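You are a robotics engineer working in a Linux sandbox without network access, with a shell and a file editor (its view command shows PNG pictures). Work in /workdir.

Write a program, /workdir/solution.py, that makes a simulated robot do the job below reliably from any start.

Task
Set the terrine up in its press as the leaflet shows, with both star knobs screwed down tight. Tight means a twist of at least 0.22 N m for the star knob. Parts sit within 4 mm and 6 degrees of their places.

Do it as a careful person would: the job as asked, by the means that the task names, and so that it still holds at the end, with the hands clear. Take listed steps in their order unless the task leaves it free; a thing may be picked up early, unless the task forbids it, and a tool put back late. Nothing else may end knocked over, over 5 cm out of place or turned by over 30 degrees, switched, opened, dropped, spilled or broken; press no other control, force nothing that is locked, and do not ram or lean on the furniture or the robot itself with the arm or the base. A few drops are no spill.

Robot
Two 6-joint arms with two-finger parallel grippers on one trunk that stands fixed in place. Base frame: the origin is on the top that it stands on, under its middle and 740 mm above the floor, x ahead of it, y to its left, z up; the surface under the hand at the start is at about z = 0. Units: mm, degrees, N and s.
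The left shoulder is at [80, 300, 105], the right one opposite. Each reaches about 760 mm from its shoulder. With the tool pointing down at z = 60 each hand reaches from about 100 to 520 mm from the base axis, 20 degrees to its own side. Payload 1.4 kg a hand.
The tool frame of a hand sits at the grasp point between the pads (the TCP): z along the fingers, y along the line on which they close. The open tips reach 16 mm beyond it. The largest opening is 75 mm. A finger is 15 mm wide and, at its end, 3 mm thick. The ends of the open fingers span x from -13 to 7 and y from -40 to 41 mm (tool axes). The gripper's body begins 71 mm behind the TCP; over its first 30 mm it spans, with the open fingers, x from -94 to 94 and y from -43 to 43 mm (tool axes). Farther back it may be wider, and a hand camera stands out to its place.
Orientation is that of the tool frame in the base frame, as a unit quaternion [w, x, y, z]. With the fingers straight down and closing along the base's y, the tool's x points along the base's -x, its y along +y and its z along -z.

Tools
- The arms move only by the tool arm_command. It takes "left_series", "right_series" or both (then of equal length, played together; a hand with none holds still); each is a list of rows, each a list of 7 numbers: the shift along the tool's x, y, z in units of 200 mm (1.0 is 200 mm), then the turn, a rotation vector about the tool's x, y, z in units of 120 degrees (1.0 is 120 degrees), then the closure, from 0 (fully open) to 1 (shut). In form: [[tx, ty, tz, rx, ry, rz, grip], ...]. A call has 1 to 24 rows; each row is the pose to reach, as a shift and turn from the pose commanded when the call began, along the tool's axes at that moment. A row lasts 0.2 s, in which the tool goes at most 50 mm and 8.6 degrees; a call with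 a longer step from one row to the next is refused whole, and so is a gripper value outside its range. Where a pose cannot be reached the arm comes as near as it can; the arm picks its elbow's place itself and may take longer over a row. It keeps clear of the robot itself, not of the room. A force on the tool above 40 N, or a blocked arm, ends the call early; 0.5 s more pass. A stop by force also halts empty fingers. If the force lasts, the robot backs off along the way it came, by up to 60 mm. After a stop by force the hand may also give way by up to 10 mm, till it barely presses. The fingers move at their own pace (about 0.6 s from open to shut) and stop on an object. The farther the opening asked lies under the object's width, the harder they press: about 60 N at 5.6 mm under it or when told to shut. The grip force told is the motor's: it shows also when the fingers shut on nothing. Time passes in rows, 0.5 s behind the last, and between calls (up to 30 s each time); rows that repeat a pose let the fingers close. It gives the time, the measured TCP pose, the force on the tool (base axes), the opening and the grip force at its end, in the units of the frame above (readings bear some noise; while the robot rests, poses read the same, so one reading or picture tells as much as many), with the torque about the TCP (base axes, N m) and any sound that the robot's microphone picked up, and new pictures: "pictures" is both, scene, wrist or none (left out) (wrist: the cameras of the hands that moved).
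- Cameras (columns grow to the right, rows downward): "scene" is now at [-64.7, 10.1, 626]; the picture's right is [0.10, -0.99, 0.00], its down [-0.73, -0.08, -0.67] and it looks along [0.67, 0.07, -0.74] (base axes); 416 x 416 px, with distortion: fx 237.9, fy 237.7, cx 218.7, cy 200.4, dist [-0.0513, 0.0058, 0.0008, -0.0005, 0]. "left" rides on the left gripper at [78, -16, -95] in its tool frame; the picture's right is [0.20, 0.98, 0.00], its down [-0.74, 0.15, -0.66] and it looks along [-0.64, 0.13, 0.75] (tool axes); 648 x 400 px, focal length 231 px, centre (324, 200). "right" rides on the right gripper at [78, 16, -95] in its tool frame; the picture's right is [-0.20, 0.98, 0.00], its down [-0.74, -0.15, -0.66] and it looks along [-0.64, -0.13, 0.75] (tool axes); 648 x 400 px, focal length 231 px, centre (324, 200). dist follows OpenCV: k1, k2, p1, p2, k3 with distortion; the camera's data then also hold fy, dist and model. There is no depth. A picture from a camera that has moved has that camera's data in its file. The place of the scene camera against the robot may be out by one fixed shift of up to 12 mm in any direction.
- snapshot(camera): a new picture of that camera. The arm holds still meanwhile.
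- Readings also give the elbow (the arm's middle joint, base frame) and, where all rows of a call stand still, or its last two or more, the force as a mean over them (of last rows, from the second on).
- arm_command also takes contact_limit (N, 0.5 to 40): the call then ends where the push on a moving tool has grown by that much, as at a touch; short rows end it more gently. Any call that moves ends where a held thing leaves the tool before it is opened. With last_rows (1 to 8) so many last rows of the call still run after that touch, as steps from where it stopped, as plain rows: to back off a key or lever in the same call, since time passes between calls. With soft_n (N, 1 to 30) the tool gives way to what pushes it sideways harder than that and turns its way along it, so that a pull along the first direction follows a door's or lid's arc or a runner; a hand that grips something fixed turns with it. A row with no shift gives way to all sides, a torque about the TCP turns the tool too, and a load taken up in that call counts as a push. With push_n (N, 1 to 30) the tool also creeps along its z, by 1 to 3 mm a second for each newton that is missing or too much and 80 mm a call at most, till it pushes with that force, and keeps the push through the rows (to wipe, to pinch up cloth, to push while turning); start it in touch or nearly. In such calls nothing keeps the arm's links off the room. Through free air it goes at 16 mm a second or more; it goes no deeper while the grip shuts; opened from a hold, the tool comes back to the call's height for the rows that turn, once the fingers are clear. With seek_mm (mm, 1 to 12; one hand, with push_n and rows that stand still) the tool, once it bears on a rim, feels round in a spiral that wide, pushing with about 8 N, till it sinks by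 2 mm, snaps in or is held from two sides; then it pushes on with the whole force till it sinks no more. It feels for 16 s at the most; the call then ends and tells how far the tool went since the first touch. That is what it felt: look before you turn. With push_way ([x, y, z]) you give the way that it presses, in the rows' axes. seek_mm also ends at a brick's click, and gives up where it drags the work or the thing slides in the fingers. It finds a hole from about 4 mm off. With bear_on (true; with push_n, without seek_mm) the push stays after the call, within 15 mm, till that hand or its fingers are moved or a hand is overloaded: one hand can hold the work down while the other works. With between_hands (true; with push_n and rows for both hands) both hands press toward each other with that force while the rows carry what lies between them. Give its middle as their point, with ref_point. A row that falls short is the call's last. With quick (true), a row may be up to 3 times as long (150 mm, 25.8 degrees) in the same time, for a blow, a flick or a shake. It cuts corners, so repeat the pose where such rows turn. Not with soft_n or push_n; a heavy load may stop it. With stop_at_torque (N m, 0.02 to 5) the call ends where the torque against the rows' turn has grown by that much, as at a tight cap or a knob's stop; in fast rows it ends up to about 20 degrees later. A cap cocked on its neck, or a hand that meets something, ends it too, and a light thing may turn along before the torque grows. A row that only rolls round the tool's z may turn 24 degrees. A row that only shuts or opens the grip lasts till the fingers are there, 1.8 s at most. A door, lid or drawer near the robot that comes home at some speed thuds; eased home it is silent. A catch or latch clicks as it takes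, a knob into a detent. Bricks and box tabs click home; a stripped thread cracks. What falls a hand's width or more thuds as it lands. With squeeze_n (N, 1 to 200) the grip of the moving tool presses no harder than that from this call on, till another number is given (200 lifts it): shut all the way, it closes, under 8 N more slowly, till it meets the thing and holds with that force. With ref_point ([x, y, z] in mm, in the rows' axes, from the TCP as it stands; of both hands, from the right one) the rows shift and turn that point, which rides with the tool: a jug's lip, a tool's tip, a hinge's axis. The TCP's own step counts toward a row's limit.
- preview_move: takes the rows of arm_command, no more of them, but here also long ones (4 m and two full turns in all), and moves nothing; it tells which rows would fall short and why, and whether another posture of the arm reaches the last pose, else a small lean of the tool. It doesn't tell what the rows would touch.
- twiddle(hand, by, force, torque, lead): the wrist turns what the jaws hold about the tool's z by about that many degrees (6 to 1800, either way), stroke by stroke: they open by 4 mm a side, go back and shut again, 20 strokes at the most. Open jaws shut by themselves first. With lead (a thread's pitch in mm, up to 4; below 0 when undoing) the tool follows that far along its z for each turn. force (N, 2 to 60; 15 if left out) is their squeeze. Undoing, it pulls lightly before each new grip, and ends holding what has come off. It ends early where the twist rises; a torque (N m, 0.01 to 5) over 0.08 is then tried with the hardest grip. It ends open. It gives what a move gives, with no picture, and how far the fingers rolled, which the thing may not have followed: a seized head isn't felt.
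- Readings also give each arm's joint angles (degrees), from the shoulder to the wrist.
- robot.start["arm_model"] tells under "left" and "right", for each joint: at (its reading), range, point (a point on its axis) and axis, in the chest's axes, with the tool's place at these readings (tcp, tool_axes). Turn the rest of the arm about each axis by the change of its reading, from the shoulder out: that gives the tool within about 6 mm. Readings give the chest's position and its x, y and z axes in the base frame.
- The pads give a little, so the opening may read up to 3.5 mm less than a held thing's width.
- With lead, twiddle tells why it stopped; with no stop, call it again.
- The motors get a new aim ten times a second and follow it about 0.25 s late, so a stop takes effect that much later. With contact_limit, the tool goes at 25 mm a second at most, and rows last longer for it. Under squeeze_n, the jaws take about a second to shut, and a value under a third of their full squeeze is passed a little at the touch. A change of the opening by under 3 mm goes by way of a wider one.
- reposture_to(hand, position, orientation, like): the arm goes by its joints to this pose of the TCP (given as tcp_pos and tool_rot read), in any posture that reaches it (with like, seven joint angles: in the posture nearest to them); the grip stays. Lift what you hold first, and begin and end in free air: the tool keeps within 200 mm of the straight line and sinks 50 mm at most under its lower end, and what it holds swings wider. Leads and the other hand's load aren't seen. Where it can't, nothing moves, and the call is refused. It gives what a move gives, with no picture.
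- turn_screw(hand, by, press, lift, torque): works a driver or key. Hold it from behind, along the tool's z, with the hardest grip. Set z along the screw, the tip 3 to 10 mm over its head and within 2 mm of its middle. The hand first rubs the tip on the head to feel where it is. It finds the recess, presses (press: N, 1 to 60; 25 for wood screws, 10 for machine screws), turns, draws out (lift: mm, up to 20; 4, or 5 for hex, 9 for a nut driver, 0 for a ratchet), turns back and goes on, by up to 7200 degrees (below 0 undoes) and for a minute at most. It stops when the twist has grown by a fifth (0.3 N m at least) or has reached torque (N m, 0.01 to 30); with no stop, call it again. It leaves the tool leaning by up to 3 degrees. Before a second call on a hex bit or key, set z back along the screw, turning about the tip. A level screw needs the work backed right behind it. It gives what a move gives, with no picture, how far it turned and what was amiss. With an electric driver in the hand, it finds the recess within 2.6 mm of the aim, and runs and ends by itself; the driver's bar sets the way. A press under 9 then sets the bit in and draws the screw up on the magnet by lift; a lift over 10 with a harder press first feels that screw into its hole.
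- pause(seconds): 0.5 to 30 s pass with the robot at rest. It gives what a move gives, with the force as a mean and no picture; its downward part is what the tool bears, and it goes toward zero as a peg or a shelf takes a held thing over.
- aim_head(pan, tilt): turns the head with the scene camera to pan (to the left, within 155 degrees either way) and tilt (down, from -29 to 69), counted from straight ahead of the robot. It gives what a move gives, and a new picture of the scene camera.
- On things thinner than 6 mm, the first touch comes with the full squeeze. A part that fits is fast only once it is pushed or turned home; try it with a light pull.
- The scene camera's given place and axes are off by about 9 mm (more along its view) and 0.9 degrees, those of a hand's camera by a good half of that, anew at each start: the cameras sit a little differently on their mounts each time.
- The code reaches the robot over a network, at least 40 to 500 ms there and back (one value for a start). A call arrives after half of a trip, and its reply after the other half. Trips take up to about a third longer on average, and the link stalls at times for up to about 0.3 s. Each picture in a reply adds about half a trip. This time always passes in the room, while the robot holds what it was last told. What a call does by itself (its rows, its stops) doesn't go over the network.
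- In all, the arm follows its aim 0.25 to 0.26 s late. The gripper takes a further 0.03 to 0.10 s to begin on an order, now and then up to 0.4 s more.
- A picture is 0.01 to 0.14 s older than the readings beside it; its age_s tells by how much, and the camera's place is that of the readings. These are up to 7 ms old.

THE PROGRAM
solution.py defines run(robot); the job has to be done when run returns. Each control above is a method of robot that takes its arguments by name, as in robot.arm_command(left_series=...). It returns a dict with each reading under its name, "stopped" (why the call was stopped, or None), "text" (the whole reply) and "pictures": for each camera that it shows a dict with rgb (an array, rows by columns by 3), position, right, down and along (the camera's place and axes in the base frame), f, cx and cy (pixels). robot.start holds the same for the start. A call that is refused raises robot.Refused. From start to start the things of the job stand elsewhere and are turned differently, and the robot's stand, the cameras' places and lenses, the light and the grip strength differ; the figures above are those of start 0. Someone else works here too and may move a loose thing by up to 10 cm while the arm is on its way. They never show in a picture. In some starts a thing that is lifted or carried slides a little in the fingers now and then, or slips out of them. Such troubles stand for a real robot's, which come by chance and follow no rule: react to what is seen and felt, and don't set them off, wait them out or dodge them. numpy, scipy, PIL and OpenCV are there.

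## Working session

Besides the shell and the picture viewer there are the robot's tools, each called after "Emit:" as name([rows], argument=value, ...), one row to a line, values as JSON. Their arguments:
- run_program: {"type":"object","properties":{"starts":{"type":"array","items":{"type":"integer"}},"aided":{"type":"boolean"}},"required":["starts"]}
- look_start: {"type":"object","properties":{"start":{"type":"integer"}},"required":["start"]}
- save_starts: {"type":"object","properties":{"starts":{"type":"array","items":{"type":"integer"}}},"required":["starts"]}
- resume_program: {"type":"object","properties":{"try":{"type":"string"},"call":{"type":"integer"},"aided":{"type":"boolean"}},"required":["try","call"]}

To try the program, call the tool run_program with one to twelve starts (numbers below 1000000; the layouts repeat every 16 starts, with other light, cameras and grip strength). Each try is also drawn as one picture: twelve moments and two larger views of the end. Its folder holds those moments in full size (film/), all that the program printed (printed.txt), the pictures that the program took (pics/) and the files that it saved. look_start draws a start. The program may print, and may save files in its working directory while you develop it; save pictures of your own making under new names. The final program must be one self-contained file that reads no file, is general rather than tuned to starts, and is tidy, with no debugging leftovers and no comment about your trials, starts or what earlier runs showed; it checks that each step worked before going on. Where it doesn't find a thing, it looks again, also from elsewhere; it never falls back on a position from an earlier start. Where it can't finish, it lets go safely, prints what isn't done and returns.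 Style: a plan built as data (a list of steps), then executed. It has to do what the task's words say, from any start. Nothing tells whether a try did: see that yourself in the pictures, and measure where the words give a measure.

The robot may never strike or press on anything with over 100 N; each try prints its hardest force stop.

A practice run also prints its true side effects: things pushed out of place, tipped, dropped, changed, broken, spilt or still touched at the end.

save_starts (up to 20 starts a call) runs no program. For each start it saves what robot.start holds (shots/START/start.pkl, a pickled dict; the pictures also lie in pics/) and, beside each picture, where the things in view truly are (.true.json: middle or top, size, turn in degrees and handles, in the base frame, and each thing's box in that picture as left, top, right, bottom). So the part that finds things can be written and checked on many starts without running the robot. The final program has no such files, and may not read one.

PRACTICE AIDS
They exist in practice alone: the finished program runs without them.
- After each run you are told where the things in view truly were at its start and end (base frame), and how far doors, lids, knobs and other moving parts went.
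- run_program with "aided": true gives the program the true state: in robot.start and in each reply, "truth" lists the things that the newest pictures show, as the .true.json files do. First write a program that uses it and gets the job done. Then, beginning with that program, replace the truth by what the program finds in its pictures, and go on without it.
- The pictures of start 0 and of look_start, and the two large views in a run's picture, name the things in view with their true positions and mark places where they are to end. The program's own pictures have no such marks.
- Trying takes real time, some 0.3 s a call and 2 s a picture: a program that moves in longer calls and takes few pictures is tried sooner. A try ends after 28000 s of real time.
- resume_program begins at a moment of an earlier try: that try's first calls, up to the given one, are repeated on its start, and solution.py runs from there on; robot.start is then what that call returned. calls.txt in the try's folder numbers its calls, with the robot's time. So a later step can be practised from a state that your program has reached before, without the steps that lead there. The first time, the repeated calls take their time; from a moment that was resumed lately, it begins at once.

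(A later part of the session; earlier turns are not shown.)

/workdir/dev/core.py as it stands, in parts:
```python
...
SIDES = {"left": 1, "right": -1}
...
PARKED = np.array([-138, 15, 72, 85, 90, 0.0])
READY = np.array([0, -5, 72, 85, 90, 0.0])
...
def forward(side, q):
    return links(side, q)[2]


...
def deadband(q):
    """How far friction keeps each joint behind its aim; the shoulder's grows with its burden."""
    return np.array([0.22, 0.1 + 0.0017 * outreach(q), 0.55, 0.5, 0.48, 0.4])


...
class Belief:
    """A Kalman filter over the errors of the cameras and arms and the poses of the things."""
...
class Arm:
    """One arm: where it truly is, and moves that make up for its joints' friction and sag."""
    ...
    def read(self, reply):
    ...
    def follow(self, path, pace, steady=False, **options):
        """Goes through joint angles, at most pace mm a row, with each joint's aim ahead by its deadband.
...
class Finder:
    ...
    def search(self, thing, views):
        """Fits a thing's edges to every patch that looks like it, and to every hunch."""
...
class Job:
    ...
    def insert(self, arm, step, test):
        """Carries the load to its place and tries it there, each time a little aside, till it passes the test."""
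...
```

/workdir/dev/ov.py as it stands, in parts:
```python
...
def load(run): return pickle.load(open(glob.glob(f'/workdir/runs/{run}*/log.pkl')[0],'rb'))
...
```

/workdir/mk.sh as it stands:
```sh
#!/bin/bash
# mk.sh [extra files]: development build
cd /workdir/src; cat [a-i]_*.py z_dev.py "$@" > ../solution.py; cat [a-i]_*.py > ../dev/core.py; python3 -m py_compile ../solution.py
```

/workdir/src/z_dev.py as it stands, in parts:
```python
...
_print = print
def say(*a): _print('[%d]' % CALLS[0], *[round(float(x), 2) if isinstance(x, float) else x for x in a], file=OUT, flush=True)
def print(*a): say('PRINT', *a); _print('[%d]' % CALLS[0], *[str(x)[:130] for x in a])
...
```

View /workdir/v/a.png

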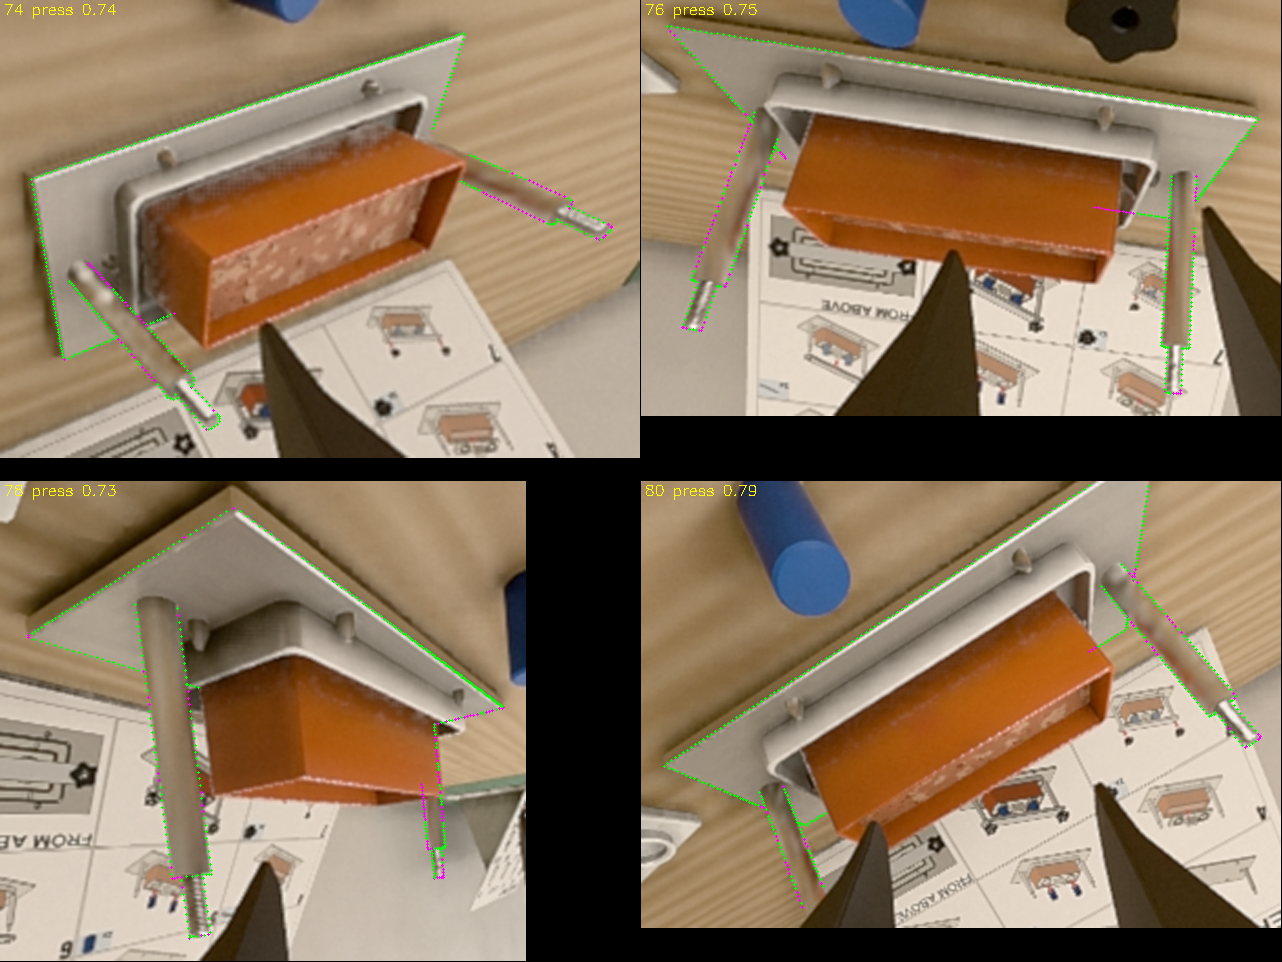

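```bash
cd /workdir; for s in 48 51 53; do echo == $s; grep -E "PRINT|CHOOSE plate|RELAY" runs/018_start$s/say.txt | cut -c1-150; done; awk '/CHOOSE plate/{f=1} f{print; n++} n>62{exit}' runs/018_start48/say.txt | cut -c1-200
```

```text
== 48
[63] CHOOSE plate 16.62 ('right', (0, 0, 20, 90), array([-18.8, -18.8, -88.6])) 0.0s
[78] PRINT To place the plate: the plate is not where it was thought to be.
[85] CHOOSE plate 31.66 ('right', (0, 0, 20, 90), array([-32.9, -32.9, -85.6])) 0.0s
[96] PRINT To place the plate: the right arm stopped: stopped in row 10 (right hand): the held thing left the tool; the commanded pose is now the meas
[103] CHOOSE plate 25.07 ('right', (0, 0, 20, 90), array([-23.5, -23.5, -87.8])) 0.0s
[112] PRINT To place the plate: the part has slipped out of the fingers.
[113] PRINT To place the plate: the left arm stopped: stopped in row 1 (right hand): the held thing left the tool; the commanded pose is now the measu
[120] CHOOSE plate 26.16 ('right', (0, 0, 20, 90), array([-23.5, -23.5, -87.8])) 0.0s
[224] PRINT To place the plate: the plate does not go in.
[235] CHOOSE plate 14.28 ('right', (0, 0, 20, 90), array([-18.8, -18.8, -88.6])) 0.2s
[247] PRINT To place the plate: the right arm stopped: stopped in row 7 (right hand): the held thing left the tool; the commanded pose is now the meas
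[255] CHOOSE plate 22.9 ('right', (-7, 0, 14, 0), array([ -28.2,   -0. , -177.8])) 0.1s
[511] PRINT To fasten the knob: the knob does not go in.
[744] PRINT The terrine is in its press and both knobs are tight.
[744] PRINT real 3291 cpu 87
== 51
[45] PRINT To place the mould: the mould is not where it was thought to be.
[50] RELAY 38.94 (array([420., 390.]), 75) 1.3s
[95] CHOOSE plate 43.78 ('right', (0, 0, 20, 90), array([-37.5, -37.5, -84.2])) 0.0s
[111] PRINT To place the plate: the plate is not where it was thought to be.
[119] CHOOSE plate 44.49 ('right', (0, 0, 20, 90), array([-37.5, -37.5, -84.2])) 0.0s
[205] PRINT To place the plate: the plate does not go in.
[216] CHOOSE plate 20.42 ('left', (0, 0, 20, 90), array([-14.1, -14.1, -89.2])) 0.1s
[534] PRINT The terrine is in its press and both knobs are tight.
[534] PRINT real 2420 cpu 69
== 53
[52] RELAY 33.86 (array([450., 390.]), 135) 1.9s
[55] PRINT To place the mould: the mould is not where it was thought to be.
[60] RELAY 70.42 (array([420., 390.]), 30) 1.5s
[101] CHOOSE plate 18.63 ('right', (0, 0, 20, 90), array([-18.8, -18.8, -88.6])) 0.0s
[117] PRINT To place the plate: the right arm stopped: stopped in row 11 (right hand): the held thing left the tool; the commanded pose is now the mea
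[124] CHOOSE plate 17.94 ('right', (0, 0, 20, 90), array([-14.1, -14.1, -89.2])) 0.1s
[229] PRINT To place the plate: the plate does not go in.
[240] CHOOSE plate 14.37 ('right', (0, 0, 14, 0), array([  -9.4,   -0. , -179.8])) 0.2s
[339] PRINT To place the plate: the plate does not go in.
[350] CHOOSE plate 15.37 ('right', (0, 0, 14, 0), array([ -28.2,   -0. , -177.8])) 0.1s
[449] PRINT To place the plate: the plate does not go in.
[460] CHOOSE plate 17.59 ('right', (0, 0, 14, 0), array([ -28.2,   -0. , -177.8])) 0.2s
[554] PRINT To place the plate: the plate does not go in.
[565] CHOOSE plate 19.42 ('right', (0, 0, 20, 90), array([ 9.4, -9.4, 89.6])) 0.2s
[577] PRINT To place the plate: the right arm stopped: stopped in row 9 (right hand): the held thing left the tool; the commanded pose is now the meas
[588] CHOOSE plate 19.93 ('left', (0, 0, 20, 90), array([ 23.5, -23.5,  87.8])) 0.2s
[919] PRINT The terrine is in its press and both knobs are tight.
[919] PRINT real 4005 cpu 101
[63] CHOOSE plate 16.62 ('right', (0, 0, 20, 90), array([-18.8, -18.8, -88.6])) 0.0s
[69]    obs right fingers* OK s0.93 l794 [-3.4  1.5  7.  -0.1 -0.3  0.2] at [ 377.8 -114.4  156.3]
[70]    obs right press OK s0.83 l778 [-5.1 -2.6 -4.3 -1.6  0.6  1.5] wide s0.82 at [380.6  17.2  66.9] err [ 0.6  0.2 -0.1] yaw -0.1 tilt 0
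[72]    obs right press OK s0.72 l557 [ 2.5 -2.8 -4.1 -0.5 -0.  -0. ] wide s0.72 at [380.9  19.1  66.9] err [ 0.9  2.1 -0.1] yaw 0.1 tilt 0
[74]    obs right press OK s0.86 l632 [ 3.6 -1.7  2.   0.2 -0.4 -0.3] at [380.8  18.2  66.9] err [ 0.8  1.2 -0.1] yaw -0.0 tilt 0
[76]    obs right press OK s0.81 l551 [ 1.2 -1.8 -0.1 -0.4 -0.2 -0. ] wide s0.82 at [380.8  18.3  66.9] err [ 0.8  1.3 -0.1] yaw -0.0 tilt 0
[78]    obs right plate FAIL s0.01 l941 [-0.6  0.6  0.5  0.1  0.   0.4] wide s0.07 at [ 567.3 -398.3   18. ] err [-76.7  61.7  -0. ] yaw 1.8 tilt 0
[78] PRINT To place the plate: the plate is not where it was thought to be.
[85]    obs head press OK s0.72 l240 [-0.1  0.  -0.  -0.  -0.  -0. ] at [380.7  18.4  66.9] err [ 0.7  1.4 -0.1] yaw -0.1 tilt 0
[85]    obs head press OK s0.75 l256 [-0.1 -0.   0.  -0.  -0.  -0. ] at [380.7  18.4  66.9] err [ 0.7  1.4 -0.1] yaw -0.1 tilt 0
[85]    obs head press OK s0.76 l263 [-0.1 -0.2  0.1  0.  -0.  -0. ] at [380.5  18.4  66.9] err [ 0.5  1.4 -0.1] yaw -0.1 tilt 0
[85] ADOPT plate 1.27 (array([ 646.3, -458.3,   -0. ]), -122, 0) 1.38[ 646 -458    0] 1.37[ 646 -458    0] 0.98[379  15  59] 0.98[544 799   0] 0.97[379  16  59]
[85]    obs head plate OK s0.53 l141 [ 0.2 -0.4 -0.1 -0.   0.  -0.4] at [ 645.8 -458.3   18. ] err [ 1.8  1.7 -0. ] yaw 1.0 tilt 0
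[85]    obs head plate OK s0.53 l40 [ 0.1 -0.1 -0.   0.   0.   0. ] at [ 645.7 -458.4   18. ] err [ 1.7  1.6 -0. ] yaw 1.0 tilt 0
[85]    obs head plate OK s0.52 l130 [-0.1 -0.1 -0.1  0.  -0.  -0. ] at [ 645.6 -458.2   18. ] err [ 1.6  1.8 -0. ] yaw 1.0 tilt 0
[85] ADOPT block 1.27 (array([ 402.6, -231. ,   -0. ]), -180, 0) 1.64[ 403 -231    0] 1.61[ 468 -234    0] 1.60[ 402 -231    0] 1.60[ 468 -233    0] 1.59[ 402 -230    0]
[85]    obs head block OK s0.93 l27 [ 0.2 -0.4 -0.   0.   0.   0. ] at [ 402.4 -230.6   20. ] err [ 3.4 -0.6 -0. ] yaw 7.0 tilt 0
[85]    obs head block OK s0.95 l35 [ 0.1  0.2 -0.   0.   0.   0. ] at [ 402.4 -230.7   20. ] err [ 3.4 -0.7 -0. ] yaw 7.0 tilt 0
[85]    obs head block OK s0.94 l27 [ 0.1 -0.1 -0.   0.   0.   0. ] at [ 402.3 -230.6   20. ] err [ 3.3 -0.6 -0. ] yaw 7.0 tilt 0
[85] ADOPT block 1.27 (array([ 468.1, -233.7,   -0. ]), -180, 0) 1.61[ 468 -234    0] 1.60[ 468 -233    0] 1.56[ 469 -234    0] 1.56[ 468 -234    0] 1.39[ 469 -233    0]
[85]    obs head block OK s0.95 l26 [-0.1 -0.3 -0.   0.   0.   0. ] at [ 468.2 -233.4   20. ] err [ 3.2 -0.4 -0. ] yaw 5.4 tilt 0
[85]    obs head block OK s0.95 l33 [ 0.1  0.2 -0.  -0.   0.   0. ] at [ 468.1 -233.6   20. ] err [ 3.1 -0.6 -0. ] yaw 5.4 tilt 0
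[85]    obs head block OK s0.92 l25 [-0.1 -0.   0.   0.   0.   0. ] at [ 468.2 -233.6   20. ] err [ 3.2 -0.6 -0. ] yaw 5.4 tilt 0
[85] ADOPT bar 1.27 (array([553.9, -81.4,  -0. ]), -91, 0) 1.51[554 -81   0] 1.50[553 -82   0] 1.45[554 -81   0] 1.44[553 -81   0] 1.44[553 -81   0]
[85]    obs head bar OK s0.79 l125 [-0.3 -0.3 -0.  -0.   0.  -0.3] at [553.6 -81.    6. ] err [ 0.6  2.  -0. ] yaw 0.9 tilt 0
[85]    obs head bar OK s0.85 l150 [ 0.3 -0.1  0.  -0.  -0.   0.2] at [553.5 -81.3   6. ] err [ 0.5  1.7 -0. ] yaw 1.1 tilt 0
[85]    obs head bar OK s0.79 l135 [-0.  -0.1 -0.  -0.   0.  -0.1] at [553.4 -81.3   6. ] err [ 0.4  1.7 -0. ] yaw 1.0 tilt 0
[85] ADOPT knob 1.27 (array([406.5, -92. ,   0. ]), -159, 0) 1.63[406 -92   0] 1.61[ 292 -200    0] 1.60[406 -92   0] 1.55[406 -92   0] 1.52[ 292 -199    0]
[85]    obs head knob OK s0.80 l48 [-0.   0.  -0.  -0.  -0.   0.1] at [406.5 -92.   11.9] err [ 1.5  1.  -0.1] yaw -4.3 tilt 0
[85]    obs head knob OK s0.84 l56 [-0.1  0.   0.  -0.  -0.   0.2] at [406.6 -92.   11.9] err [ 1.6  1.  -0.1] yaw -4.0 tilt 0
[85]    obs head knob OK s0.81 l50 [ 0.1 -0.1 -0.   0.  -0.   0.1] at [406.6 -92.   11.9] err [ 1.6  1.  -0.1] yaw -3.9 tilt 0
[85] ADOPT knob 1.27 (array([ 292. , -199.7,   -0. ]), 155, 0) 1.61[ 292 -200    0] 1.52[ 292 -199    0] 1.51[ 292 -199    0] 1.49[ 292 -200    0] 1.48[ 292 -199    0]
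[85]    obs head knob OK s0.81 l55 [ 0.1 -0.3 -0.  -0.  -0.  -0.1] at [ 292.  -199.4   11.8] err [ 2.  -0.4 -0.2] yaw 2.8 tilt 0
[85]    obs head knob OK s0.83 l68 [-0.   0.2 -0.  -0.  -0.  -0.3] at [ 292.  -199.6   11.8] err [ 2.  -0.6 -0.2] yaw 2.6 tilt 0
[85]    obs head knob OK s0.82 l52 [-0.1 -0.1 -0.   0.  -0.   0. ] at [ 292.2 -199.5   11.8] err [ 2.2 -0.5 -0.2] yaw 2.6 tilt 0
[85] CHOOSE plate 31.66 ('right', (0, 0, 20, 90), array([-32.9, -32.9, -85.6])) 0.0s
[88]    obs right plate OK s0.67 l883 [ 0.6  3.6  4.8  0.8 -0.1 -1. ] wide s0.67 at [ 646.1 -458.8   18. ] err [ 2.1  1.2 -0. ] yaw 0.1 tilt 0
[90]    obs right plate OK s0.69 l939 [-0.4  0.5  1.1  0.3 -0.  -0.1] wide s0.69 at [ 646.  -458.8   18. ] err [ 2.   1.2 -0. ] yaw 0.0 tilt 0
[95]    obs right plate* OK s0.59 l996 [-0.1  0.2 -3.   1.3 -0.1 -0.2] wide s0.60 at [ 643.7 -458.1   30.3] err [2.7 1.9 2.3] yaw -0.1 tilt 1
[96]    REPLY: stopped in row 10 (right hand): the held thing left the tool; the commanded pose is now the measured one ['stopped in row 10 (right hand): the held thing left the tool; the commanded po
[96] PRINT To place the plate: the right arm stopped: stopped in row 10 (right hand): the held thing left the tool; the commanded pose is now the measured one.
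[103]    obs head press OK s0.73 l239 [-0.  0. -0. -0. -0. -0.] at [380.7  18.2  66.9] err [ 0.7  1.2 -0.1] yaw -0.1 tilt 0
[103]    obs head press OK s0.75 l256 [-0.  -0.1  0.  -0.  -0.  -0. ] at [380.7  18.2  66.9] err [ 0.7  1.2 -0.1] yaw -0.1 tilt 0
[103]    obs head press OK s0.76 l263 [-0.  -0.1  0.   0.  -0.  -0. ] at [380.6  18.2  66.9] err [ 0.6  1.2 -0.1] yaw -0.1 tilt 0
[103] ADOPT plate 1.27 (array([ 606.8, -422.1,   -0. ]), -130, 0) 1.40[ 607 -422    0] 1.39[ 607 -422    0] 0.98[378  14  59] 0.97[ 507 -513    0] 0.96[541 798   0]
[103]    obs head plate OK s0.53 l150 [ 0.3 -0.4 -0.   0.  -0.   0.1] at [ 606.3 -422.1   18. ] err [ 3.3  1.9 -0. ] yaw -0.5 tilt 0
[103]    obs head plate OK s0.49 l95 [ 0.6  0.1  0.   0.  -0.  -0.1] at [ 606.1 -422.6   18. ] err [ 3.1  1.4 -0. ] yaw -0.6 tilt 0
[103]    obs head plate OK s0.53 l136 [-0.  -0.1 -0.   0.  -0.  -0.1] at [ 606.  -422.5   18. ] err [ 3.   1.5 -0. ] yaw -0.6 tilt 0
[103] ADOPT block 1.27 (array([ 402.7, -231. ,   -0. ]), -180, 0) 1.66[ 403 -231    0] 1.61[ 402 -231    0] 1.60[ 469 -234    0] 1.60[ 468 -233    0] 1.60[ 402 -231    0]
[103]    obs head block OK s0.94 l27 [ 0.1 -0.3 -0.   0.   0.   0. ] at [ 402.6 -230.7   20. ] err [ 3.6 -0.7 -0. ] yaw 7.0 tilt 0
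[103]    obs head block OK s0.96 l35 [ 0.1  0.1 -0.   0.   0.   0. ] at [ 402.5 -230.8   20. ] err [ 3.5 -0.8 -0. ] yaw 7.0 tilt 0
[103]    obs head block OK s0.94 l27 [-0.  -0.1 -0.   0.   0.   0. ] at [ 402.6 -230.7   20. ] err [ 3.6 -0.7 -0. ] yaw 7.0 tilt 0
[103] ADOPT block 1.27 (array([ 468.6, -233.8,   -0. ]), -180, 0) 1.60[ 469 -234    0] 1.60[ 468 -233    0] 1.57[ 469 -234    0] 1.56[ 469 -234    0] 1.38[ 469 -234    0]
[103]    obs head block OK s0.95 l26 [ 0.  -0.2 -0.   0.   0.   0. ] at [ 468.6 -233.6   20. ] err [ 3.6 -0.6 -0. ] yaw 5.4 tilt 0
[103]    obs head block OK s0.95 l33 [-0.   0.1  0.   0.   0.   0. ] at [ 468.6 -233.8   20. ] err [ 3.6 -0.8 -0. ] yaw 5.4 tilt 0
[103]    obs head block OK s0.91 l25 [-0.1  0.   0.   0.   0.   0. ] at [ 468.7 -233.8   20. ] err [ 3.7 -0.8 -0. ] yaw 5.4 tilt 0
[103] ADOPT bar 1.27 (array([554.2, -81.3,  -0. ]), -91, 0) 1.52[554 -81   0] 1.51[554 -82   0] 1.46[554 -81   0] 1.46[553 -81   0] 1.45[554 -81   0]
[103]    obs head bar OK s0.79 l125 [-0.1 -0.5 -0.  -0.   0.  -0.2] at [553.7 -81.2   6. ] err [ 0.7  1.8 -0. ] yaw 1.0 tilt 0
[103]    obs head bar OK s0.85 l150 [ 0.2  0.   0.  -0.  -0.   0.1] at [553.7 -81.4   6. ] err [ 0.7  1.6 -0. ] yaw 1.1 tilt 0
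[103]    obs head bar OK s0.80 l135 [-0.  -0.  -0.  -0.   0.  -0.1] at [553.7 -81.4   6. ] err [ 0.7  1.6 -0. ] yaw 1.0 tilt 0
[103] ADOPT knob 1.27 (array([ 292.3, -199.6,   -0. ]), 155, 0) 1.63[ 292 -200    0] 1.61[407 -92   0] 1.60[406 -92   0] 1.56[406 -92   0] 1.54[ 292 -200    0]
[103]    obs head knob OK s0.82 l55 [ 0.  -0.  -0.  -0.  -0.  -0.2] at [ 292.3 -199.6   11.8] err [ 2.3 -0.6 -0.2] yaw 3.1 tilt 0
[103]    obs head knob OK s0.84 l69 [-0.   0.  -0.  -0.  -0.  -0.3] at [ 292.3 -199.6   11.8] err [ 2.3 -0.6 -0.2] yaw 2.9 tilt 0
```

```bash
cd /workdir; cat > /tmp/g.py <<'E'
import glob,re,collections
C=collections.defaultdict(list)
for f in sorted(glob.glob('/workdir/runs/01[4-8]_*/say.txt')):
    cur=None;run=f.split('/')[-2]
    for l in open(f):
        m=re.match(r'\[(\d+)\] CHOOSE (\w+) \S+ \(.(\w+)., \((.*?)\), array\((.*?)\)\)',l)
        if m: cur=[m[2],m[3],m[4],m[5],int(m[1])];took=False
        m=re.search(r'obs (\w+) (\w+)\* ',l)
        if m and cur and not took and m[2]!='fingers':
            took=True;key=(m[2],cur[2].split(',')[-1] if m[2]=='plate' else '');C[key].append(None)
        if 'PRINT' in l and ('left the tool' in l or 'slipped' in l):
            print(run,l[:7],cur,'slipped' in l)
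print({k:len(v) for k,v in C.items()})
E
python3 /tmp/g.py; awk '/\[103\] CHOOSE plate/{f=1} f{print; n++} n>8{exit}' runs/018_start48/say.txt | cut -c1-250;  awk '/\[120\] CHOOSE plate/{f=1} f{print; n++} n>40{exit}' runs/018_start48/say.txt | cut -c1-200
```

```text
015_start16 [191] P ['bar', 'left', '0, 0, 1, 0', '[ -37.4,   -0. , -176.1]', 177] False
015_start29 [186] P ['bar', 'right', '0, 0, 1, 0', '[ -18.8,   -0. , -179. ]', 176] False
018_start48 [96] PR ['plate', 'right', '0, 0, 20, 90', '[-32.9, -32.9, -85.6]', 85] False
018_start48 [112] P ['plate', 'right', '0, 0, 20, 90', '[-23.5, -23.5, -87.8]', 103] True
018_start48 [113] P ['plate', 'right', '0, 0, 20, 90', '[-23.5, -23.5, -87.8]', 103] False
018_start48 [247] P ['plate', 'right', '0, 0, 20, 90', '[-18.8, -18.8, -88.6]', 235] False
018_start50 [178] P ['bar', 'right', '0, 0, 1, 0', '[ -28.2,   -0. , -177.8]', 167] False
018_start53 [117] P ['plate', 'right', '0, 0, 20, 90', '[-18.8, -18.8, -88.6]', 101] False
018_start53 [577] P ['plate', 'right', '0, 0, 20, 90', '[ 9.4, -9.4, 89.6]', 565] False
018_start59 [42] PR ['tray', 'left', '0, -41.25, 5.5, 0', '[  0., -12.,   0.]', 17] False
{('tray', ''): 32, ('mould', ''): 33, ('plate', ' 90'): 26, ('block', ''): 42, ('bar', ''): 24, ('knob', ''): 38, ('plate', ' 0'): 15}
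[103] CHOOSE plate 25.07 ('right', (0, 0, 20, 90), array([-23.5, -23.5, -87.8])) 0.0s
[106]    obs right plate OK s0.67 l960 [ 0.5  0.6  0.9  0.1 -0.1  0.7] wide s0.67 at [ 606.2 -422.7   18. ] err [3.2 1.3 0. ] yaw 0.1 tilt 0
[108]    obs right plate OK s0.66 l998 [0.1 0.3 1.  0.2 0.  0. ] wide s0.66 at [ 606.1 -422.7   18. ] err [3.1 1.3 0. ] yaw 0.1 tilt 0
[112]       mv take.withdraw.glide [ 248.9 -431.8  -35.4    0.7   -0.6 -126.4] F [-7.9, 1.2, -2.8] w 0.0
[112] PRINT To place the plate: the part has slipped out of the fingers.
[113]    REPLY: stopped in row 1 (right hand): the held thing left the tool; the commanded pose is now the measured one ['stopped in row 1 (right hand): the held thing left the tool; the commanded pose is now the measured one']
[113] PRINT To place the plate: the left arm stopped: stopped in row 1 (right hand): the held thing left the tool; the commanded pose is now the measured one.
[120]    obs head press OK s0.73 l239 [-0. -0.  0.  0. -0. -0.] at [380.8  18.3  66.9] err [ 0.8  1.3 -0.1] yaw -0.1 tilt 0
[120]    obs head press OK s0.77 l256 [-0.  0.  0. -0. -0. -0.] at [380.7  18.3  66.9] err [ 0.7  1.3 -0.1] yaw -0.1 tilt 0
[120] CHOOSE plate 26.16 ('right', (0, 0, 20, 90), array([-23.5, -23.5, -87.8])) 0.0s
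[123]    obs right plate OK s0.68 l966 [ 0.7  0.1  0.6  0.  -0.   0.4] wide s0.68 at [ 605.9 -423.6   18. ] err [2.9 1.4 0. ] yaw 0.1 tilt 0
[125]    obs right plate OK s0.69 l1008 [-0.2  0.   0.5  0.1  0.   0. ] wide s0.69 at [ 605.8 -423.5   18. ] err [2.8 1.5 0. ] yaw 0.1 tilt 0
[130]       mv take.withdraw.glide [ 247.  -430.7  -34.2    0.    -0.2 -125.9] F [6.2, -2.3, 0.2] w 35.2
[131]    obs right plate* OK s0.56 l1038 [ 0.  -0.4  1.   0.4  0.  -0.1] wide s0.52 at [ 607.4 -423.1   45.3] err [3.4 2.9 1.3] yaw 0.4 tilt 0
[134]    obs right press OK s0.75 l965 [-0.5  0.2  1.3 -0.1 -0.2  0.4] wide s0.75 at [380.8  18.3  66.9] err [ 0.8  1.3 -0.1] yaw -0.1 tilt 0
[134]    obs right mould OK s0.74 l388 [ 0.2  0.6 -0.3  0.2  0.3 -0.2] wide s0.74 at [381.4  18.3  44.8] err [ 1.4  1.3 -0.2] yaw 0.3 tilt 0
[134]    obs right plate* OK s0.60 l1034 [-0.   0.3  0.1 -0.3 -0.  -0.1] wide s0.60 at [386.1  18.6 104. ] err [ 1.1  1.6 -0. ] yaw 0.1 tilt 1
[135]       mv insert.settle.glide [ 4.7  0.8 21.1 -0.2 -0.4 -0.6] F [4.0, 2.3, 0.4] w 35.2
[136]       mv insert.settle.glide [ 0.4 -1.7 20.2 -0.4 -0.2 -0.2] F [4.1, 2.7, 0.9] w 35.2
[137]    obs right press OK s0.78 l1011 [-0.6  0.2  0.4 -0.1 -0.1  0.2] wide s0.78 at [380.9  18.3  66.9] err [ 0.9  1.3 -0.1] yaw -0.1 tilt 0
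[137]    obs right mould OK s0.66 l404 [-0.   0.3 -0.   0.1  0.2 -0. ] wide s0.69 at [381.4  18.5  44.7] err [ 1.4  1.5 -0.3] yaw 0.3 tilt 0
[137]    obs right plate* OK s0.60 l1032 [-0.   0.1 -0.  -0.1 -0.  -0.1] wide s0.60 at [381.5  16.5  98. ] err [ 0.5  1.5 -0. ] yaw -0.2 tilt 1
[138]       mv insert.settle.glide [ 2.8 -1.3 19.4 -0.3 -0.6 -0.5] F [-2.5, -1.4, -2.4] w 35.2
[139]       mv insert.settle.glide [ 1.1 -0.4 18.9 -0.1 -0.3  0. ] F [0.9, 0.2, 0.3] w 35.2
[140]       mv insert.settle.glide [ 0.   0.3 18.7  0.   0.  -0.2] F [0.8, 0.4, 1.6] w 35.2
[141]       mv insert.sinks.glide [ 3.2  2.4 15.   0.7 -0.4 -0.1] F [4.2, 2.2, 4.0] w 35.2
[143]       mv insert.sinks.wiggle [ 4.6  4.5 14.9  0.9 -0.5 -0.2] F [-3.0, -3.3, -0.5] w 35.2
[144]       mv place.insert.glide [ 6.4  6.3 19.3  1.  -0.6 -0.3] F [-2.8, -2.7, -2.4] w 35.2
[144]    ASIDE [ 0.8  0.2  0.   0.   0.  -0. ]
[145]       mv insert.settle.glide [ 6.4  1.3 22.6 -0.  -0.7 -0.3] F [-0.2, 1.0, -1.4] w 35.2
[146]       mv insert.settle.glide [ 1.4 -0.9 23.8 -0.2 -0.5 -0.1] F [1.7, 1.6, -0.1] w 35.2
[147]    obs right press OK s0.77 l1014 [-0.6 -0.1  0.8 -0.  -0.   0.1] wide s0.77 at [380.9  18.4  66.9] err [ 0.9  1.4 -0.1] yaw -0.1 tilt 0
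[147]    obs right mould OK s0.69 l423 [-0.5  0.1  0.2  0.3  0.  -0. ] wide s0.73 at [381.2  18.5  44.8] err [ 2.2  1.5 -0.2] yaw 0.3 tilt 0
[147]    obs right plate* OK s0.60 l1032 [-0.  0. -0.  0. -0. -0.] wide s0.60 at [382.7  17.9 101.2] err [0.7 1.9 0.2] yaw -0.0 tilt 1
[148]       mv insert.settle.glide [ 4.8  1.  23.2  0.1 -0.8 -0.2] F [-0.2, -0.9, 0.2] w 35.2
[149]       mv insert.settle.glide [ 1.5 -0.2 16.9 -0.2 -0.3 -0.1] F [2.2, 1.6, 1.6] w 35.2
[150]       mv insert.settle.glide [ 3.3  0.6 20.4  0.2 -0.3 -0.1] F [-5.3, -4.2, -3.6] w 35.2
[151]       mv insert.settle.glide [ 0.   0.5 20.2  0.1  0.2  0.1] F [-1.2, 0.1, -0.7] w 35.2
[152]       mv insert.settle.glide [ 2.   1.2 20.3  0.3 -0.2 -0.1] F [1.4, 0.5, -0.4] w 35.2
[153]       mv insert.sinks.glide [ 5.   2.9 15.8  0.6 -1.1 -0.2] F [3.4, 2.0, 2.8] w 35.2
[155]       mv insert.sinks.wiggle [ 3.8  3.8 15.1  0.8 -0.4 -0.5] F [-2.5, -1.0, 0.8] w 35.2
[156]       mv place.insert.glide [ 6.1  5.2 18.4  0.6 -0.6 -0.5] F [0.0, -1.5, -1.3] w 35.2
[156]    ASIDE [ 0.8  0.2  0.   0.   0.  -0. ]
[157]       mv insert.settle.glide [ 4.   1.1 21.  -0.  -0.1 -0.5] F [0.2, -0.8, -3.1] w 35.2
[158]       mv insert.settle.glide [ 1.7  0.6 23.4  0.1 -0.2 -0.3] F [3.4, 2.8, 0.8] w 35.2
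[159]    obs right press OK s0.76 l1017 [-0.3  0.   1.1 -0.  -0.1  0.1] wide s0.76 at [380.9  18.4  66.9] err [ 0.9  1.4 -0.1] yaw -0.1 tilt 0
[159]    obs right mould OK s0.74 l416 [-0.4  0.2  0.2  0.2  0.1 -0. ] wide s0.76 at [381.   18.6  44.9] err [ 1.   1.6 -0.1] yaw 0.3 tilt 0
[159]    obs right plate* OK s0.60 l1034 [-0. -0.  0. -0. -0. -0.] wide s0.60 at [383.1  19.2 100.7] err [ 1.1  1.2 -0.3] yaw -0.2 tilt 0
[160]       mv insert.settle.glide [ 4.   1.7 22.6  0.4 -0.5 -0.4] F [1.3, 1.1, 0.8] w 35.2
[161]       mv insert.settle.glide [ 0.5 -1.5 15.5 -0.3  0.1  0.1] F [3.5, 2.4, -0.2] w 35.2
```

```bash
cd /workdir/dev; cat > /tmp/f.py <<'E'
from ov import *
import sys
L=load(sys.argv[1]);a,b=int(sys.argv[2]),int(sys.argv[3])
for e in L:
    if e['kind']=='move' and a<=e['n']<=b:
        print(e['n'],e['who'][-2:],len(e['aims']),'daim',e['aims'][-1]-e['a0'],'dq',e['q']-e['q0'],'gap',e['aims'][-1]-e['q']-e['sag'])
        q=e['q']
print(q,deadband(q),e['sag'])
E
/workdir/py /tmp/f.py 018_start48 132 175 | cut -c1-220
```

```text
133 ['insert', 'travel'] 29 daim [ 50.14 -28.96  32.16   0.9  -35.66 -67.86] dq [ 49.97 -26.88  31.37   1.16 -34.95 -67.89] gap [ 0.36 -1.44  0.98 -0.03 -0.9  -0.38]
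135 ['settle', 'glide'] 4 daim [-0.03 -0.36  1.97 -1.72 -0.47 -0.76] dq [ 0.   -0.26  1.59 -1.38 -0.29 -0.44] gap [ 0.33 -1.57  1.46 -0.41 -1.07 -0.81]
136 ['settle', 'glide'] 4 daim [ 0.1  -0.73  0.92  0.41 -0.59 -0.39] dq [ 0.12 -0.88  1.46 -0.25 -0.05 -0.28] gap [ 0.31 -1.43  0.91  0.25 -1.6  -0.92]
138 ['settle', 'glide'] 4 daim [-0.08  1.48 -0.26 -1.02  0.48  0.29] dq [-0.04  0.11  0.04 -0.44  0.15 -0.1 ] gap [ 0.31 -0.03  0.58 -0.29 -1.17 -0.58]
139 ['settle', 'glide'] 4 daim [ 0.07  0.31  0.04  0.98 -0.69 -0.16] dq [ 0.03  0.06  0.06  0.08 -0.47 -0.3 ] gap [ 0.35  0.23  0.55  0.61 -1.38 -0.45]
140 ['settle', 'glide'] 4 daim [ 0.02  0.01 -0.1   0.09 -0.21  0.92] dq [ 0.04  0.02  0.05 -0.06 -0.17  0.36] gap [ 0.33  0.22  0.4   0.76 -1.42  0.11]
141 ['sinks', 'glide'] 8 daim [-0.24 -0.49  2.68 -3.66  0.91 -0.7 ] dq [-0.2  -0.04  1.15 -1.88 -0.28 -0.13] gap [ 0.29 -0.23  1.94 -1.02 -0.24 -0.47]
143 ['sinks', 'wiggle'] 27 daim [ 0.09  0.94 -1.49  1.44  0.    0.02] dq [ 0.02  0.38 -0.44 -0.18 -0.03  0.23] gap [ 0.36  0.33  0.9   0.6  -0.21 -0.68]
144 ['insert', 'glide'] 6 daim [-0.16  0.46 -3.17  1.53 -0.01  0.27] dq [-0.01  0.5  -1.69  1.02 -0.    0.1 ] gap [ 0.21  0.29 -0.58  1.13 -0.21 -0.51]
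145 ['settle', 'glide'] 4 daim [ 0.07 -1.7  -0.04  1.32  0.96 -0.27] dq [-0.09 -0.05 -0.95  1.74  0.79 -0.42] gap [ 0.37 -1.36  0.33  0.69 -0.05 -0.36]
146 ['settle', 'glide'] 4 daim [ 0.14 -0.53  1.1   0.18 -0.96  0.29] dq [ 0.21 -0.8   0.85  0.31 -0.02  0.03] gap [ 0.3  -1.1   0.59  0.56 -0.99 -0.09]
148 ['settle', 'glide'] 4 daim [-0.14  0.95  0.71 -1.73 -0.02 -0.36] dq [-0.08  0.19 -0.14 -0.55  0.01 -0.15] gap [ 0.23 -0.33  1.48 -0.65 -0.97 -0.4 ]
149 ['settle', 'glide'] 4 daim [ 0.06 -0.37  0.93 -0.18 -0.48  0.07] dq [ 0.12 -0.18  1.59 -0.86 -0.06  0.07] gap [ 0.17 -0.52  0.82  0.03 -1.39 -0.4 ]
150 ['settle', 'glide'] 4 daim [-0.47  0.81 -1.75  1.13 -0.42 -0.05] dq [-0.22  0.23 -1.01  0.56 -0.32 -0.08] gap [-0.08  0.06  0.08  0.6  -1.49 -0.37]
151 ['settle', 'glide'] 4 daim [ 0.43 -0.46  0.83  0.08 -0.1   0.25] dq [ 0.1  -0.    0.    0.47 -0.39 -0.01] gap [ 0.26 -0.4   0.9   0.21 -1.2  -0.11]
152 ['settle', 'glide'] 4 daim [ 0.03 -0.37  0.35 -1.11  1.25  0.34] dq [-0.03 -0.08  0.2  -0.61  0.2   0.14] gap [ 0.32 -0.69  1.06 -0.29 -0.15  0.09]
153 ['sinks', 'glide'] 8 daim [-0.04 -0.16  2.26 -2.55  0.57 -0.43] dq [ 0.06 -0.26  1.6  -2.23  0.41  0.03] gap [ 0.22 -0.59  1.71 -0.62  0.01 -0.37]
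155 ['sinks', 'wiggle'] 27 daim [-0.01  1.56 -1.5   1.44 -0.8  -0.13] dq [-0.02  0.27 -0.22  0.14 -0.38  0.49] gap [ 0.23  0.7   0.43  0.68 -0.41 -0.98]
156 ['insert', 'glide'] 6 daim [-0.03  0.19 -2.67  1.41 -0.01  0.58] dq [ 0.03  0.76 -1.93  1.23  0.22 -0.09] gap [ 0.17  0.13 -0.3   0.89 -0.64 -0.32]
157 ['settle', 'glide'] 4 daim [-0.21 -1.62 -0.24  1.36  0.01 -0.57] dq [-0.17 -0.07 -0.71  1.67  0.04 -0.21] gap [ 0.13 -1.42  0.16  0.56 -0.67 -0.68]
158 ['settle', 'glide'] 4 daim [ 0.22 -0.59  1.06  0.05 -0.19 -0.28] dq [ 0.15 -0.64  0.47  0.01  0.   -0.02] gap [ 0.2  -1.37  0.75  0.61 -0.87 -0.93]
160 ['settle', 'glide'] 4 daim [ 0.06  0.47  0.63 -1.59  0.19  0.21] dq [-0.02 -0.02  0.17 -0.61  0.05 -0.1 ] gap [ 0.31 -0.88  1.28 -0.42 -0.67 -0.73]
161 ['settle', 'glide'] 4 daim [ 0.08 -0.04  0.74  0.35 -0.19 -0.32] dq [ 0.02 -0.    1.39 -0.25 -0.07 -0.56] gap [ 0.37 -0.92  0.62  0.18 -0.79 -0.49]
162 ['settle', 'glide'] 4 daim [ 0.05 -0.02 -1.75  0.6  -0.12  1.05] dq [ 0.09  0.04 -1.22  0.38  0.08  0.34] gap [ 0.34 -0.98  0.1   0.4  -0.99  0.21]
163 ['settle', 'glide'] 4 daim [-0.25 -0.04  1.03 -0.68 -0.2  -0.54] dq [-0.11  0.01  0.12 -0.14 -0.06  0.05] gap [ 0.2  -1.04  1.01 -0.13 -1.13 -0.37]
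164 ['settle', 'glide'] 4 daim [ 0.08 -0.05  0.46  0.15 -0.14 -0.17] dq [ 0.09 -0.1   0.65 -0.11  0.   -0.14] gap [ 0.19 -0.99  0.81  0.13 -1.27 -0.4 ]
165 ['sinks', 'glide'] 7 daim [-0.19  0.17  2.16 -3.04  0.65  0.05] dq [-0.21  0.09  0.84 -1.73  0.01  0.  ] gap [ 0.21 -0.91  2.14 -1.19 -0.63 -0.35]
167 ['sinks', 'wiggle'] 27 daim [ 0.18  1.55 -1.49  1.44 -0.   -0.04] dq [ 0.1   0.05  0.17 -0.49 -0.22  0.6 ] gap [ 0.3   0.59  0.47  0.75 -0.41 -1.  ]
168 ['insert', 'glide'] 6 daim [-0.1   0.31 -2.85  1.48 -0.01  0.59] dq [ 0.02  0.57 -1.88  1.14  0.06  0.04] gap [ 0.17  0.33 -0.5   1.11 -0.48 -0.44]
169 ['settle', 'glide'] 4 daim [ 0.08 -1.73 -0.1   1.29  0.05 -0.59] dq [ 0.12 -0.05 -1.02  2.16  0.13 -0.24] gap [ 0.14 -1.36  0.41  0.22 -0.56 -0.79]
170 ['settle', 'glide'] 4 daim [-0.44 -0.53  1.1  -1.01 -0.12 -0.39] dq [-0.29 -0.15  0.08 -0.3  -0.09 -0.56] gap [-0.02 -1.74  1.43 -0.49 -0.59 -0.61]
172 ['settle', 'glide'] 4 daim [ 0.28  0.49  0.62 -0.58  0.1   0.29] dq [ 0.14 -0.22  1.02 -0.85  0.09 -0.02] gap [ 0.1  -1.04  1.08 -0.23 -0.57 -0.41]
173 ['settle', 'glide'] 4 daim [-0.39 -0.2   0.54  0.99 -0.09 -0.  ] dq [-0.23  0.07  0.46  0.64  0.02 -0.04] gap [-0.06 -1.31  1.16  0.11 -0.68 -0.37]
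174 ['settle', 'glide'] 4 daim [ 0.45 -0.26  0.08 -1.01 -0.12  0.24] dq [ 0.18 -0.1   0.2  -0.67 -0.06  0.05] gap [ 0.21 -1.47  1.04 -0.24 -0.74 -0.18]
175 ['settle', 'glide'] 4 daim [-0.03 -0.16 -0.65  0.99 -0.06 -0.04] dq [ 0.03 -0.26  0.06  0.05 -0.   -0.04] gap [ 0.15 -1.37  0.34  0.71 -0.8  -0.18]
[ 39.7   28.37  72.61  59.47  68.53 -45.22] [0.22 0.82 0.55 0.5  0.48 0.4 ] [ 0. -0. -0.  0.  0.  0.]
```

```bash
cd /workdir/dev; cat > bias.py <<'E'
from ov import *
import sys,re
for d in sorted(glob.glob('/workdir/runs/%s*'%sys.argv[1])):
    L=pickle.load(open(d+'/log.pkl','rb'))
    stops=[int(m[1]) for l in open(d+'/say.txt') if (m:=re.match(r'\[(\d+)\]\s+REPLY',l))]
    for h in ('left','right'):
        cuts=[0]+stops+[9999]
        for a,b in zip(cuts,cuts[1:]):
            M=[e for e in L if e['kind']=='move' and e['h']==h and a<e['n']<b and (e['who'][-1] in('travel',) or e['who'][-2] in('settle','approach','withdraw') and e['who'][-1]=='glide')]
            if len(M)<12: continue
            bias=[];ratio=[]
            for j in range(6):
                g=[];s=[]
                for e in M:
                    A=np.vstack([e['a0'],e['aims']])[:,j]
                    dq=e['q'][j]-e['q0'][j];last=A[-1]-A[max(-len(A),-7)]
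                    if abs(dq)>0.3 and abs(last)>0.3 and last*dq>0:
                        g.append((e['aims'][-1]-e['q']-e['sag'])[j]);s.append(np.sign(dq)*deadband(e['q'])[j])
                g=np.array(g);s=np.array(s)
                if (s>0).sum()>1 and (s<0).sum()>1:
                    p,n=np.median(g[s>0]),np.median(g[s<0]);bias.append((p+n)/2);ratio.append((p-n)/2/abs(s).mean())
                else: bias.append(np.nan);ratio.append(np.nan)
            print(d[-7:],'%5s %3d-%4d n%3d'%(h,a,b,len(M)),'bias',' '.join('%5.2f'%x for x in bias),'  ratio',' '.join('%4.2f'%x for x in ratio))
E
/workdir/py bias.py 018
```

```text
start48  left   0-  96 n 28 bias  0.08 -0.21  0.15 -0.12 -0.05  0.01   ratio 1.37 0.84 0.91 0.74 0.82 1.14
start48  left 247-9999 n 20 bias -0.08 -0.27  0.10 -0.04 -0.00 -0.15   ratio 0.79 0.88 0.60 0.92 0.83 1.00
start48 right 113- 247 n 68 bias  0.15 -0.50  0.42  0.26 -0.81 -0.28   ratio 0.74 1.19 0.76 0.93 1.31 0.96
start48 right 247-9999 n159 bias -0.06  0.66 -0.66 -0.35 -0.08 -0.07   ratio 0.98 1.03 0.99 0.86 0.78 1.09
start49  left   0-9999 n 12 bias  0.05  0.18 -0.58  0.23  0.11  0.25   ratio 1.35 0.95 1.02 1.28 0.74 0.71
start49 right   0-9999 n125 bias -0.06 -0.15  0.04 -0.02  0.03  0.07   ratio 1.29 0.91 0.91 0.97 0.79 1.04
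start50  left   0- 178 n 30 bias -0.05 -0.20  0.07  0.01 -0.03 -0.04   ratio 1.17 1.07 0.82 0.56 0.71 1.02
start50  left 178-9999 n 40 bias -0.28 -0.32  0.31 -0.22 -0.24 -0.16   ratio 1.23 0.72 0.66 0.79 0.58 0.77
start50 right   0- 178 n 49 bias -0.07 -0.04 -0.09  0.02 -0.10 -0.12   ratio 1.20 1.06 0.65 0.87 0.73 0.94
start50 right 178-9999 n 18 bias -0.03  0.60 -0.16  0.33  0.25  0.10   ratio 0.90 0.74 0.94 1.10 0.34 0.69
start51  left   0-9999 n 98 bias  0.03 -0.12  0.01 -0.04 -0.03 -0.01   ratio 1.18 1.04 0.83 0.64 0.94 0.94
start51 right   0-9999 n 87 bias -0.06 -0.07 -0.20  0.00  0.03 -0.02   ratio 1.17 0.91 1.02 0.89 0.98 0.72
start52  left   0-9999 n 28 bias -0.04 -0.09 -0.03 -0.03  0.05 -0.07   ratio 1.30 0.98 0.85 0.59 0.85 1.28
start52 right   0-9999 n 92 bias  0.05  0.10 -0.11  0.04  0.03  0.03   ratio 1.17 0.90 0.81 0.75 1.02 0.69
start53  left   0- 117 n 32 bias  0.00 -0.05  0.03 -0.05  0.03 -0.06   ratio 1.23 0.91 1.00 0.97 0.94 0.96
start53  left 577-9999 n 85 bias -0.66 -0.49 -0.64  0.29  0.00 -0.04   ratio 1.12 1.12 1.06 0.81 1.26 1.23
start53 right   0- 117 n 12 bias   nan -0.05  0.16 -0.14  0.11  0.02   ratio  nan 0.46 0.60 0.51 0.79 1.01
start53 right 117- 577 n235 bias  0.21 -0.94  0.61 -0.02 -0.07 -0.21   ratio 1.67 1.01 0.74 0.79 0.58 0.71
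start53 right 577-9999 n 21 bias   nan -0.60  0.38 -0.30 -0.07  0.33   ratio  nan 0.98 0.90 0.90 0.75 0.93
start54  left   0-9999 n 86 bias -0.02 -0.05 -0.11  0.03  0.03  0.03   ratio 1.27 0.87 1.04 0.87 0.99 0.85
start54 right   0-9999 n 32 bias -0.04 -0.03  0.13  0.05 -0.14 -0.04   ratio 0.84 0.99 0.59 0.73 0.97 0.47
start55  left   0-9999 n 93 bias -0.00 -0.13 -0.09  0.06  0.01  0.05   ratio 0.95 1.01 0.85 0.83 0.92 0.84
start55 right   0-9999 n276 bias -0.04  0.09  0.18  0.34 -0.02 -0.08   ratio 0.84 0.95 1.02 1.09 0.76 0.64
start56  left   0-9999 n146 bias  0.02  0.03 -0.15  0.33 -0.07 -0.04   ratio 1.22 1.01 1.07 1.18 0.65 0.86
start56 right   0-9999 n 47 bias  0.12  0.07 -0.31  0.19  0.05  0.07   ratio 1.07 0.89 1.01 0.89 0.71 1.00
start57  left   0- 155 n 45 bias -0.04  0.02 -0.20  0.11  0.08 -0.02   ratio 0.79 0.87 0.97 0.96 0.81 1.04
start57  left 161-9999 n 69 bias  0.08 -0.04 -0.24  0.03  0.11  0.08   ratio 0.79 0.89 1.15 1.04 0.65 0.87
start57 right   0- 155 n 18 bias -0.03 -0.15  0.08 -0.06  0.00 -0.04   ratio 1.35 0.95 0.72 0.54 0.77 0.56
start57 right 161-9999 n 16 bias  0.49  0.43 -0.59  0.16   nan  0.79   ratio -0.01 0.68 1.04 0.81  nan 0.72
start58  left   0-9999 n 22 bias  0.03 -0.16  0.10 -0.07 -0.10 -0.12   ratio 0.75 0.92 0.75 0.60 0.80 0.97
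start58 right   0-9999 n 85 bias -0.00 -0.10 -0.03  0.08 -0.04 -0.01   ratio 0.93 0.85 1.01 1.08 0.73 0.76
start59  left  42-9999 n 37 bias -0.01  0.12  0.24 -0.13 -0.03 -0.05   ratio 1.13 0.92 0.51 0.82 0.81 1.15
start59 right  42-9999 n 92 bias -0.39 -0.53  0.12 -0.18 -0.30 -0.02   ratio 1.26 0.95 1.01 0.76 0.97 0.87
```

```bash
cd /workdir; cat > /tmp/x1.py <<'E'
def run(robot):
    b=Belief(); arms=[Arm(robot,b,n) for n in SIDES]; arm=arms[1]
    def bias(tag):
        q0=np.array([10,5,72,80,90,0.]);g=[]
        for s in (1,-1,1,-1):
            arm.follow([q0+s*4],30); arm.follow([q0],30); g.append(arm.aim-arm.q)
        _print(tag,np.mean(g,0).round(2).tolist())
    def resync(q):
        T=forward(arm.side,q);t0=arm.reply['time_s']
        r=robot.reposture_to(hand=arm.name,position=T[:3,3].tolist(),orientation=np.roll(Rotation.from_matrix(T[:3,:3]).as_quat(),1).tolist(),like=np.insert(q,2,0).tolist())
        arm.read(r);arm.aim=q
        _print('resync',r['time_s']-t0,(arm.q-q).round(2).tolist(),r['stopped'],[l for l in r['text'].split('\n') if not l.startswith(('left_', 'right_', 'chest', 'head', 'time'))])
    for a in arms: a.follow([np.r_[a.q[0],READY[1:]]],44)
    arms[0].follow([PARKED],44)
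    bias('fresh')
    arm.aim=arm.aim+np.array([0.7,-0.8,0.9,0.6,-0.7,0.8])
    bias('spoilt')
    arm.follow([READY],30); resync(READY)
    bias('resynced')
    arm.aim=arm.aim+np.array([0.7,-0.8,0.9,0.6,-0.7,0.8])
    arm.follow([READY],30);arm.follow([PARKED],44); resync(PARKED); arm.follow([READY],44)
    bias('resynced at park')
    arm.aim=arm.aim+np.array([0.7,-0.8,0.9,0.6,-0.7,0.8])
    resync(arm.q.copy())
    bias('resynced on the spot')
E
./mk.sh /tmp/x1.py; grep -E "REPLY|PRINT" runs/018_start57/say.txt | cut -c1-420; awk '/^\[14[5-9]\]|^\[15[0-9]\]|^\[16[0-2]\]/' runs/018_start57/say.txt | cut -c1-200
```

```text
[23] PRINT To place the tray: the tray is not where it was thought to be.
[155]    REPLY: None ["right hand out of reach, approached as far as the arm can: row 2 (row 2: the arm would meet the robot's body; short by 12.0 mm and 0.0 degrees)"]
[155] PRINT To place the block: the right arm stopped: out of reach.
[161]    REPLY: None ["right hand out of reach, approached as far as the arm can: row 3 (row 3: the arm would meet the robot's body; short by 11.0 mm and 0.0 degrees)"]
[161] PRINT To place the block: the right arm stopped: out of reach.
[234] PRINT To place the bar: the bar is not seen to sit well.
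[240] PRINT To place the bar: the bar is not where it was thought to be.
[485] PRINT The terrine is in its press and both knobs are tight.
[485] PRINT real 2402 cpu 62
[145]       mv insert.sinks.glide [-0.2  1.1 -0.7  0.1 -0.1  0.1] F [1.8, -1.6, 5.0] w 23.6
[146]       mv place.release.relax [ 0.5  0.9 -0.1  0.2 -0.  -0.1] F [1.3, -1.0, 0.6] w 23.6
[149]    obs left press OK s0.63 l829 [ 0.   0.9  0.1  0.1 -0.  -0.1] wide s0.63 at [315.4 119.2  66.8] err [ 2.4  2.2 -0.2] yaw 0.2 tilt 0
[149]    obs left plate OK s0.73 l406 [-0.3  0.1 -0.1 -0.  -0.1 -0. ] wide s0.73 at [315.6 118.5  77.9] err [ 1.6  2.5 -0.1] yaw 0.5 tilt 0
[149]    obs left block OK s0.87 l104 [-0.2 -0.3 -0.4 -0.   0.2  0. ] at [314.2 167.   89.4] err [ 2.2  2.  -0.6] yaw -0.5 tilt 0
[149]    SEAT block True [-47.8   0.7  69.5] yaw -89.7 tilt 0.3
[149] CHOOSE block 18.55 ('right', (0, 0, 14, 0), array([ -21.2,   -8.8, -133.6])) 0.1s
[154]    obs right block OK s0.93 l143 [-2.  -0.3  0.6 -0.   0.2  0. ] at [ 157.8 -231.6   20. ] err [ 4.8  0.4 -0. ] yaw 1.7 tilt 0
[155]    REPLY: None ["right hand out of reach, approached as far as the arm can: row 2 (row 2: the arm would meet the robot's body; short by 12.0 mm and 0.0 degrees)"]
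[155] PRINT To place the block: the right arm stopped: out of reach.
[158] CHOOSE block 16.02 ('right', (0, 0, 14, 0), array([ -21.2,   -8.8, -133.6])) 0.1s
[160]    obs right block OK s0.93 l145 [-0.2 -0.5 -0.1 -0.  -0.   0. ] at [ 157.8 -231.5   20. ] err [ 4.8  0.5 -0. ] yaw 1.8 tilt 0
[161]    REPLY: None ["right hand out of reach, approached as far as the arm can: row 3 (row 3: the arm would meet the robot's body; short by 11.0 mm and 0.0 degrees)"]
[161] PRINT To place the block: the right arm stopped: out of reach.
```

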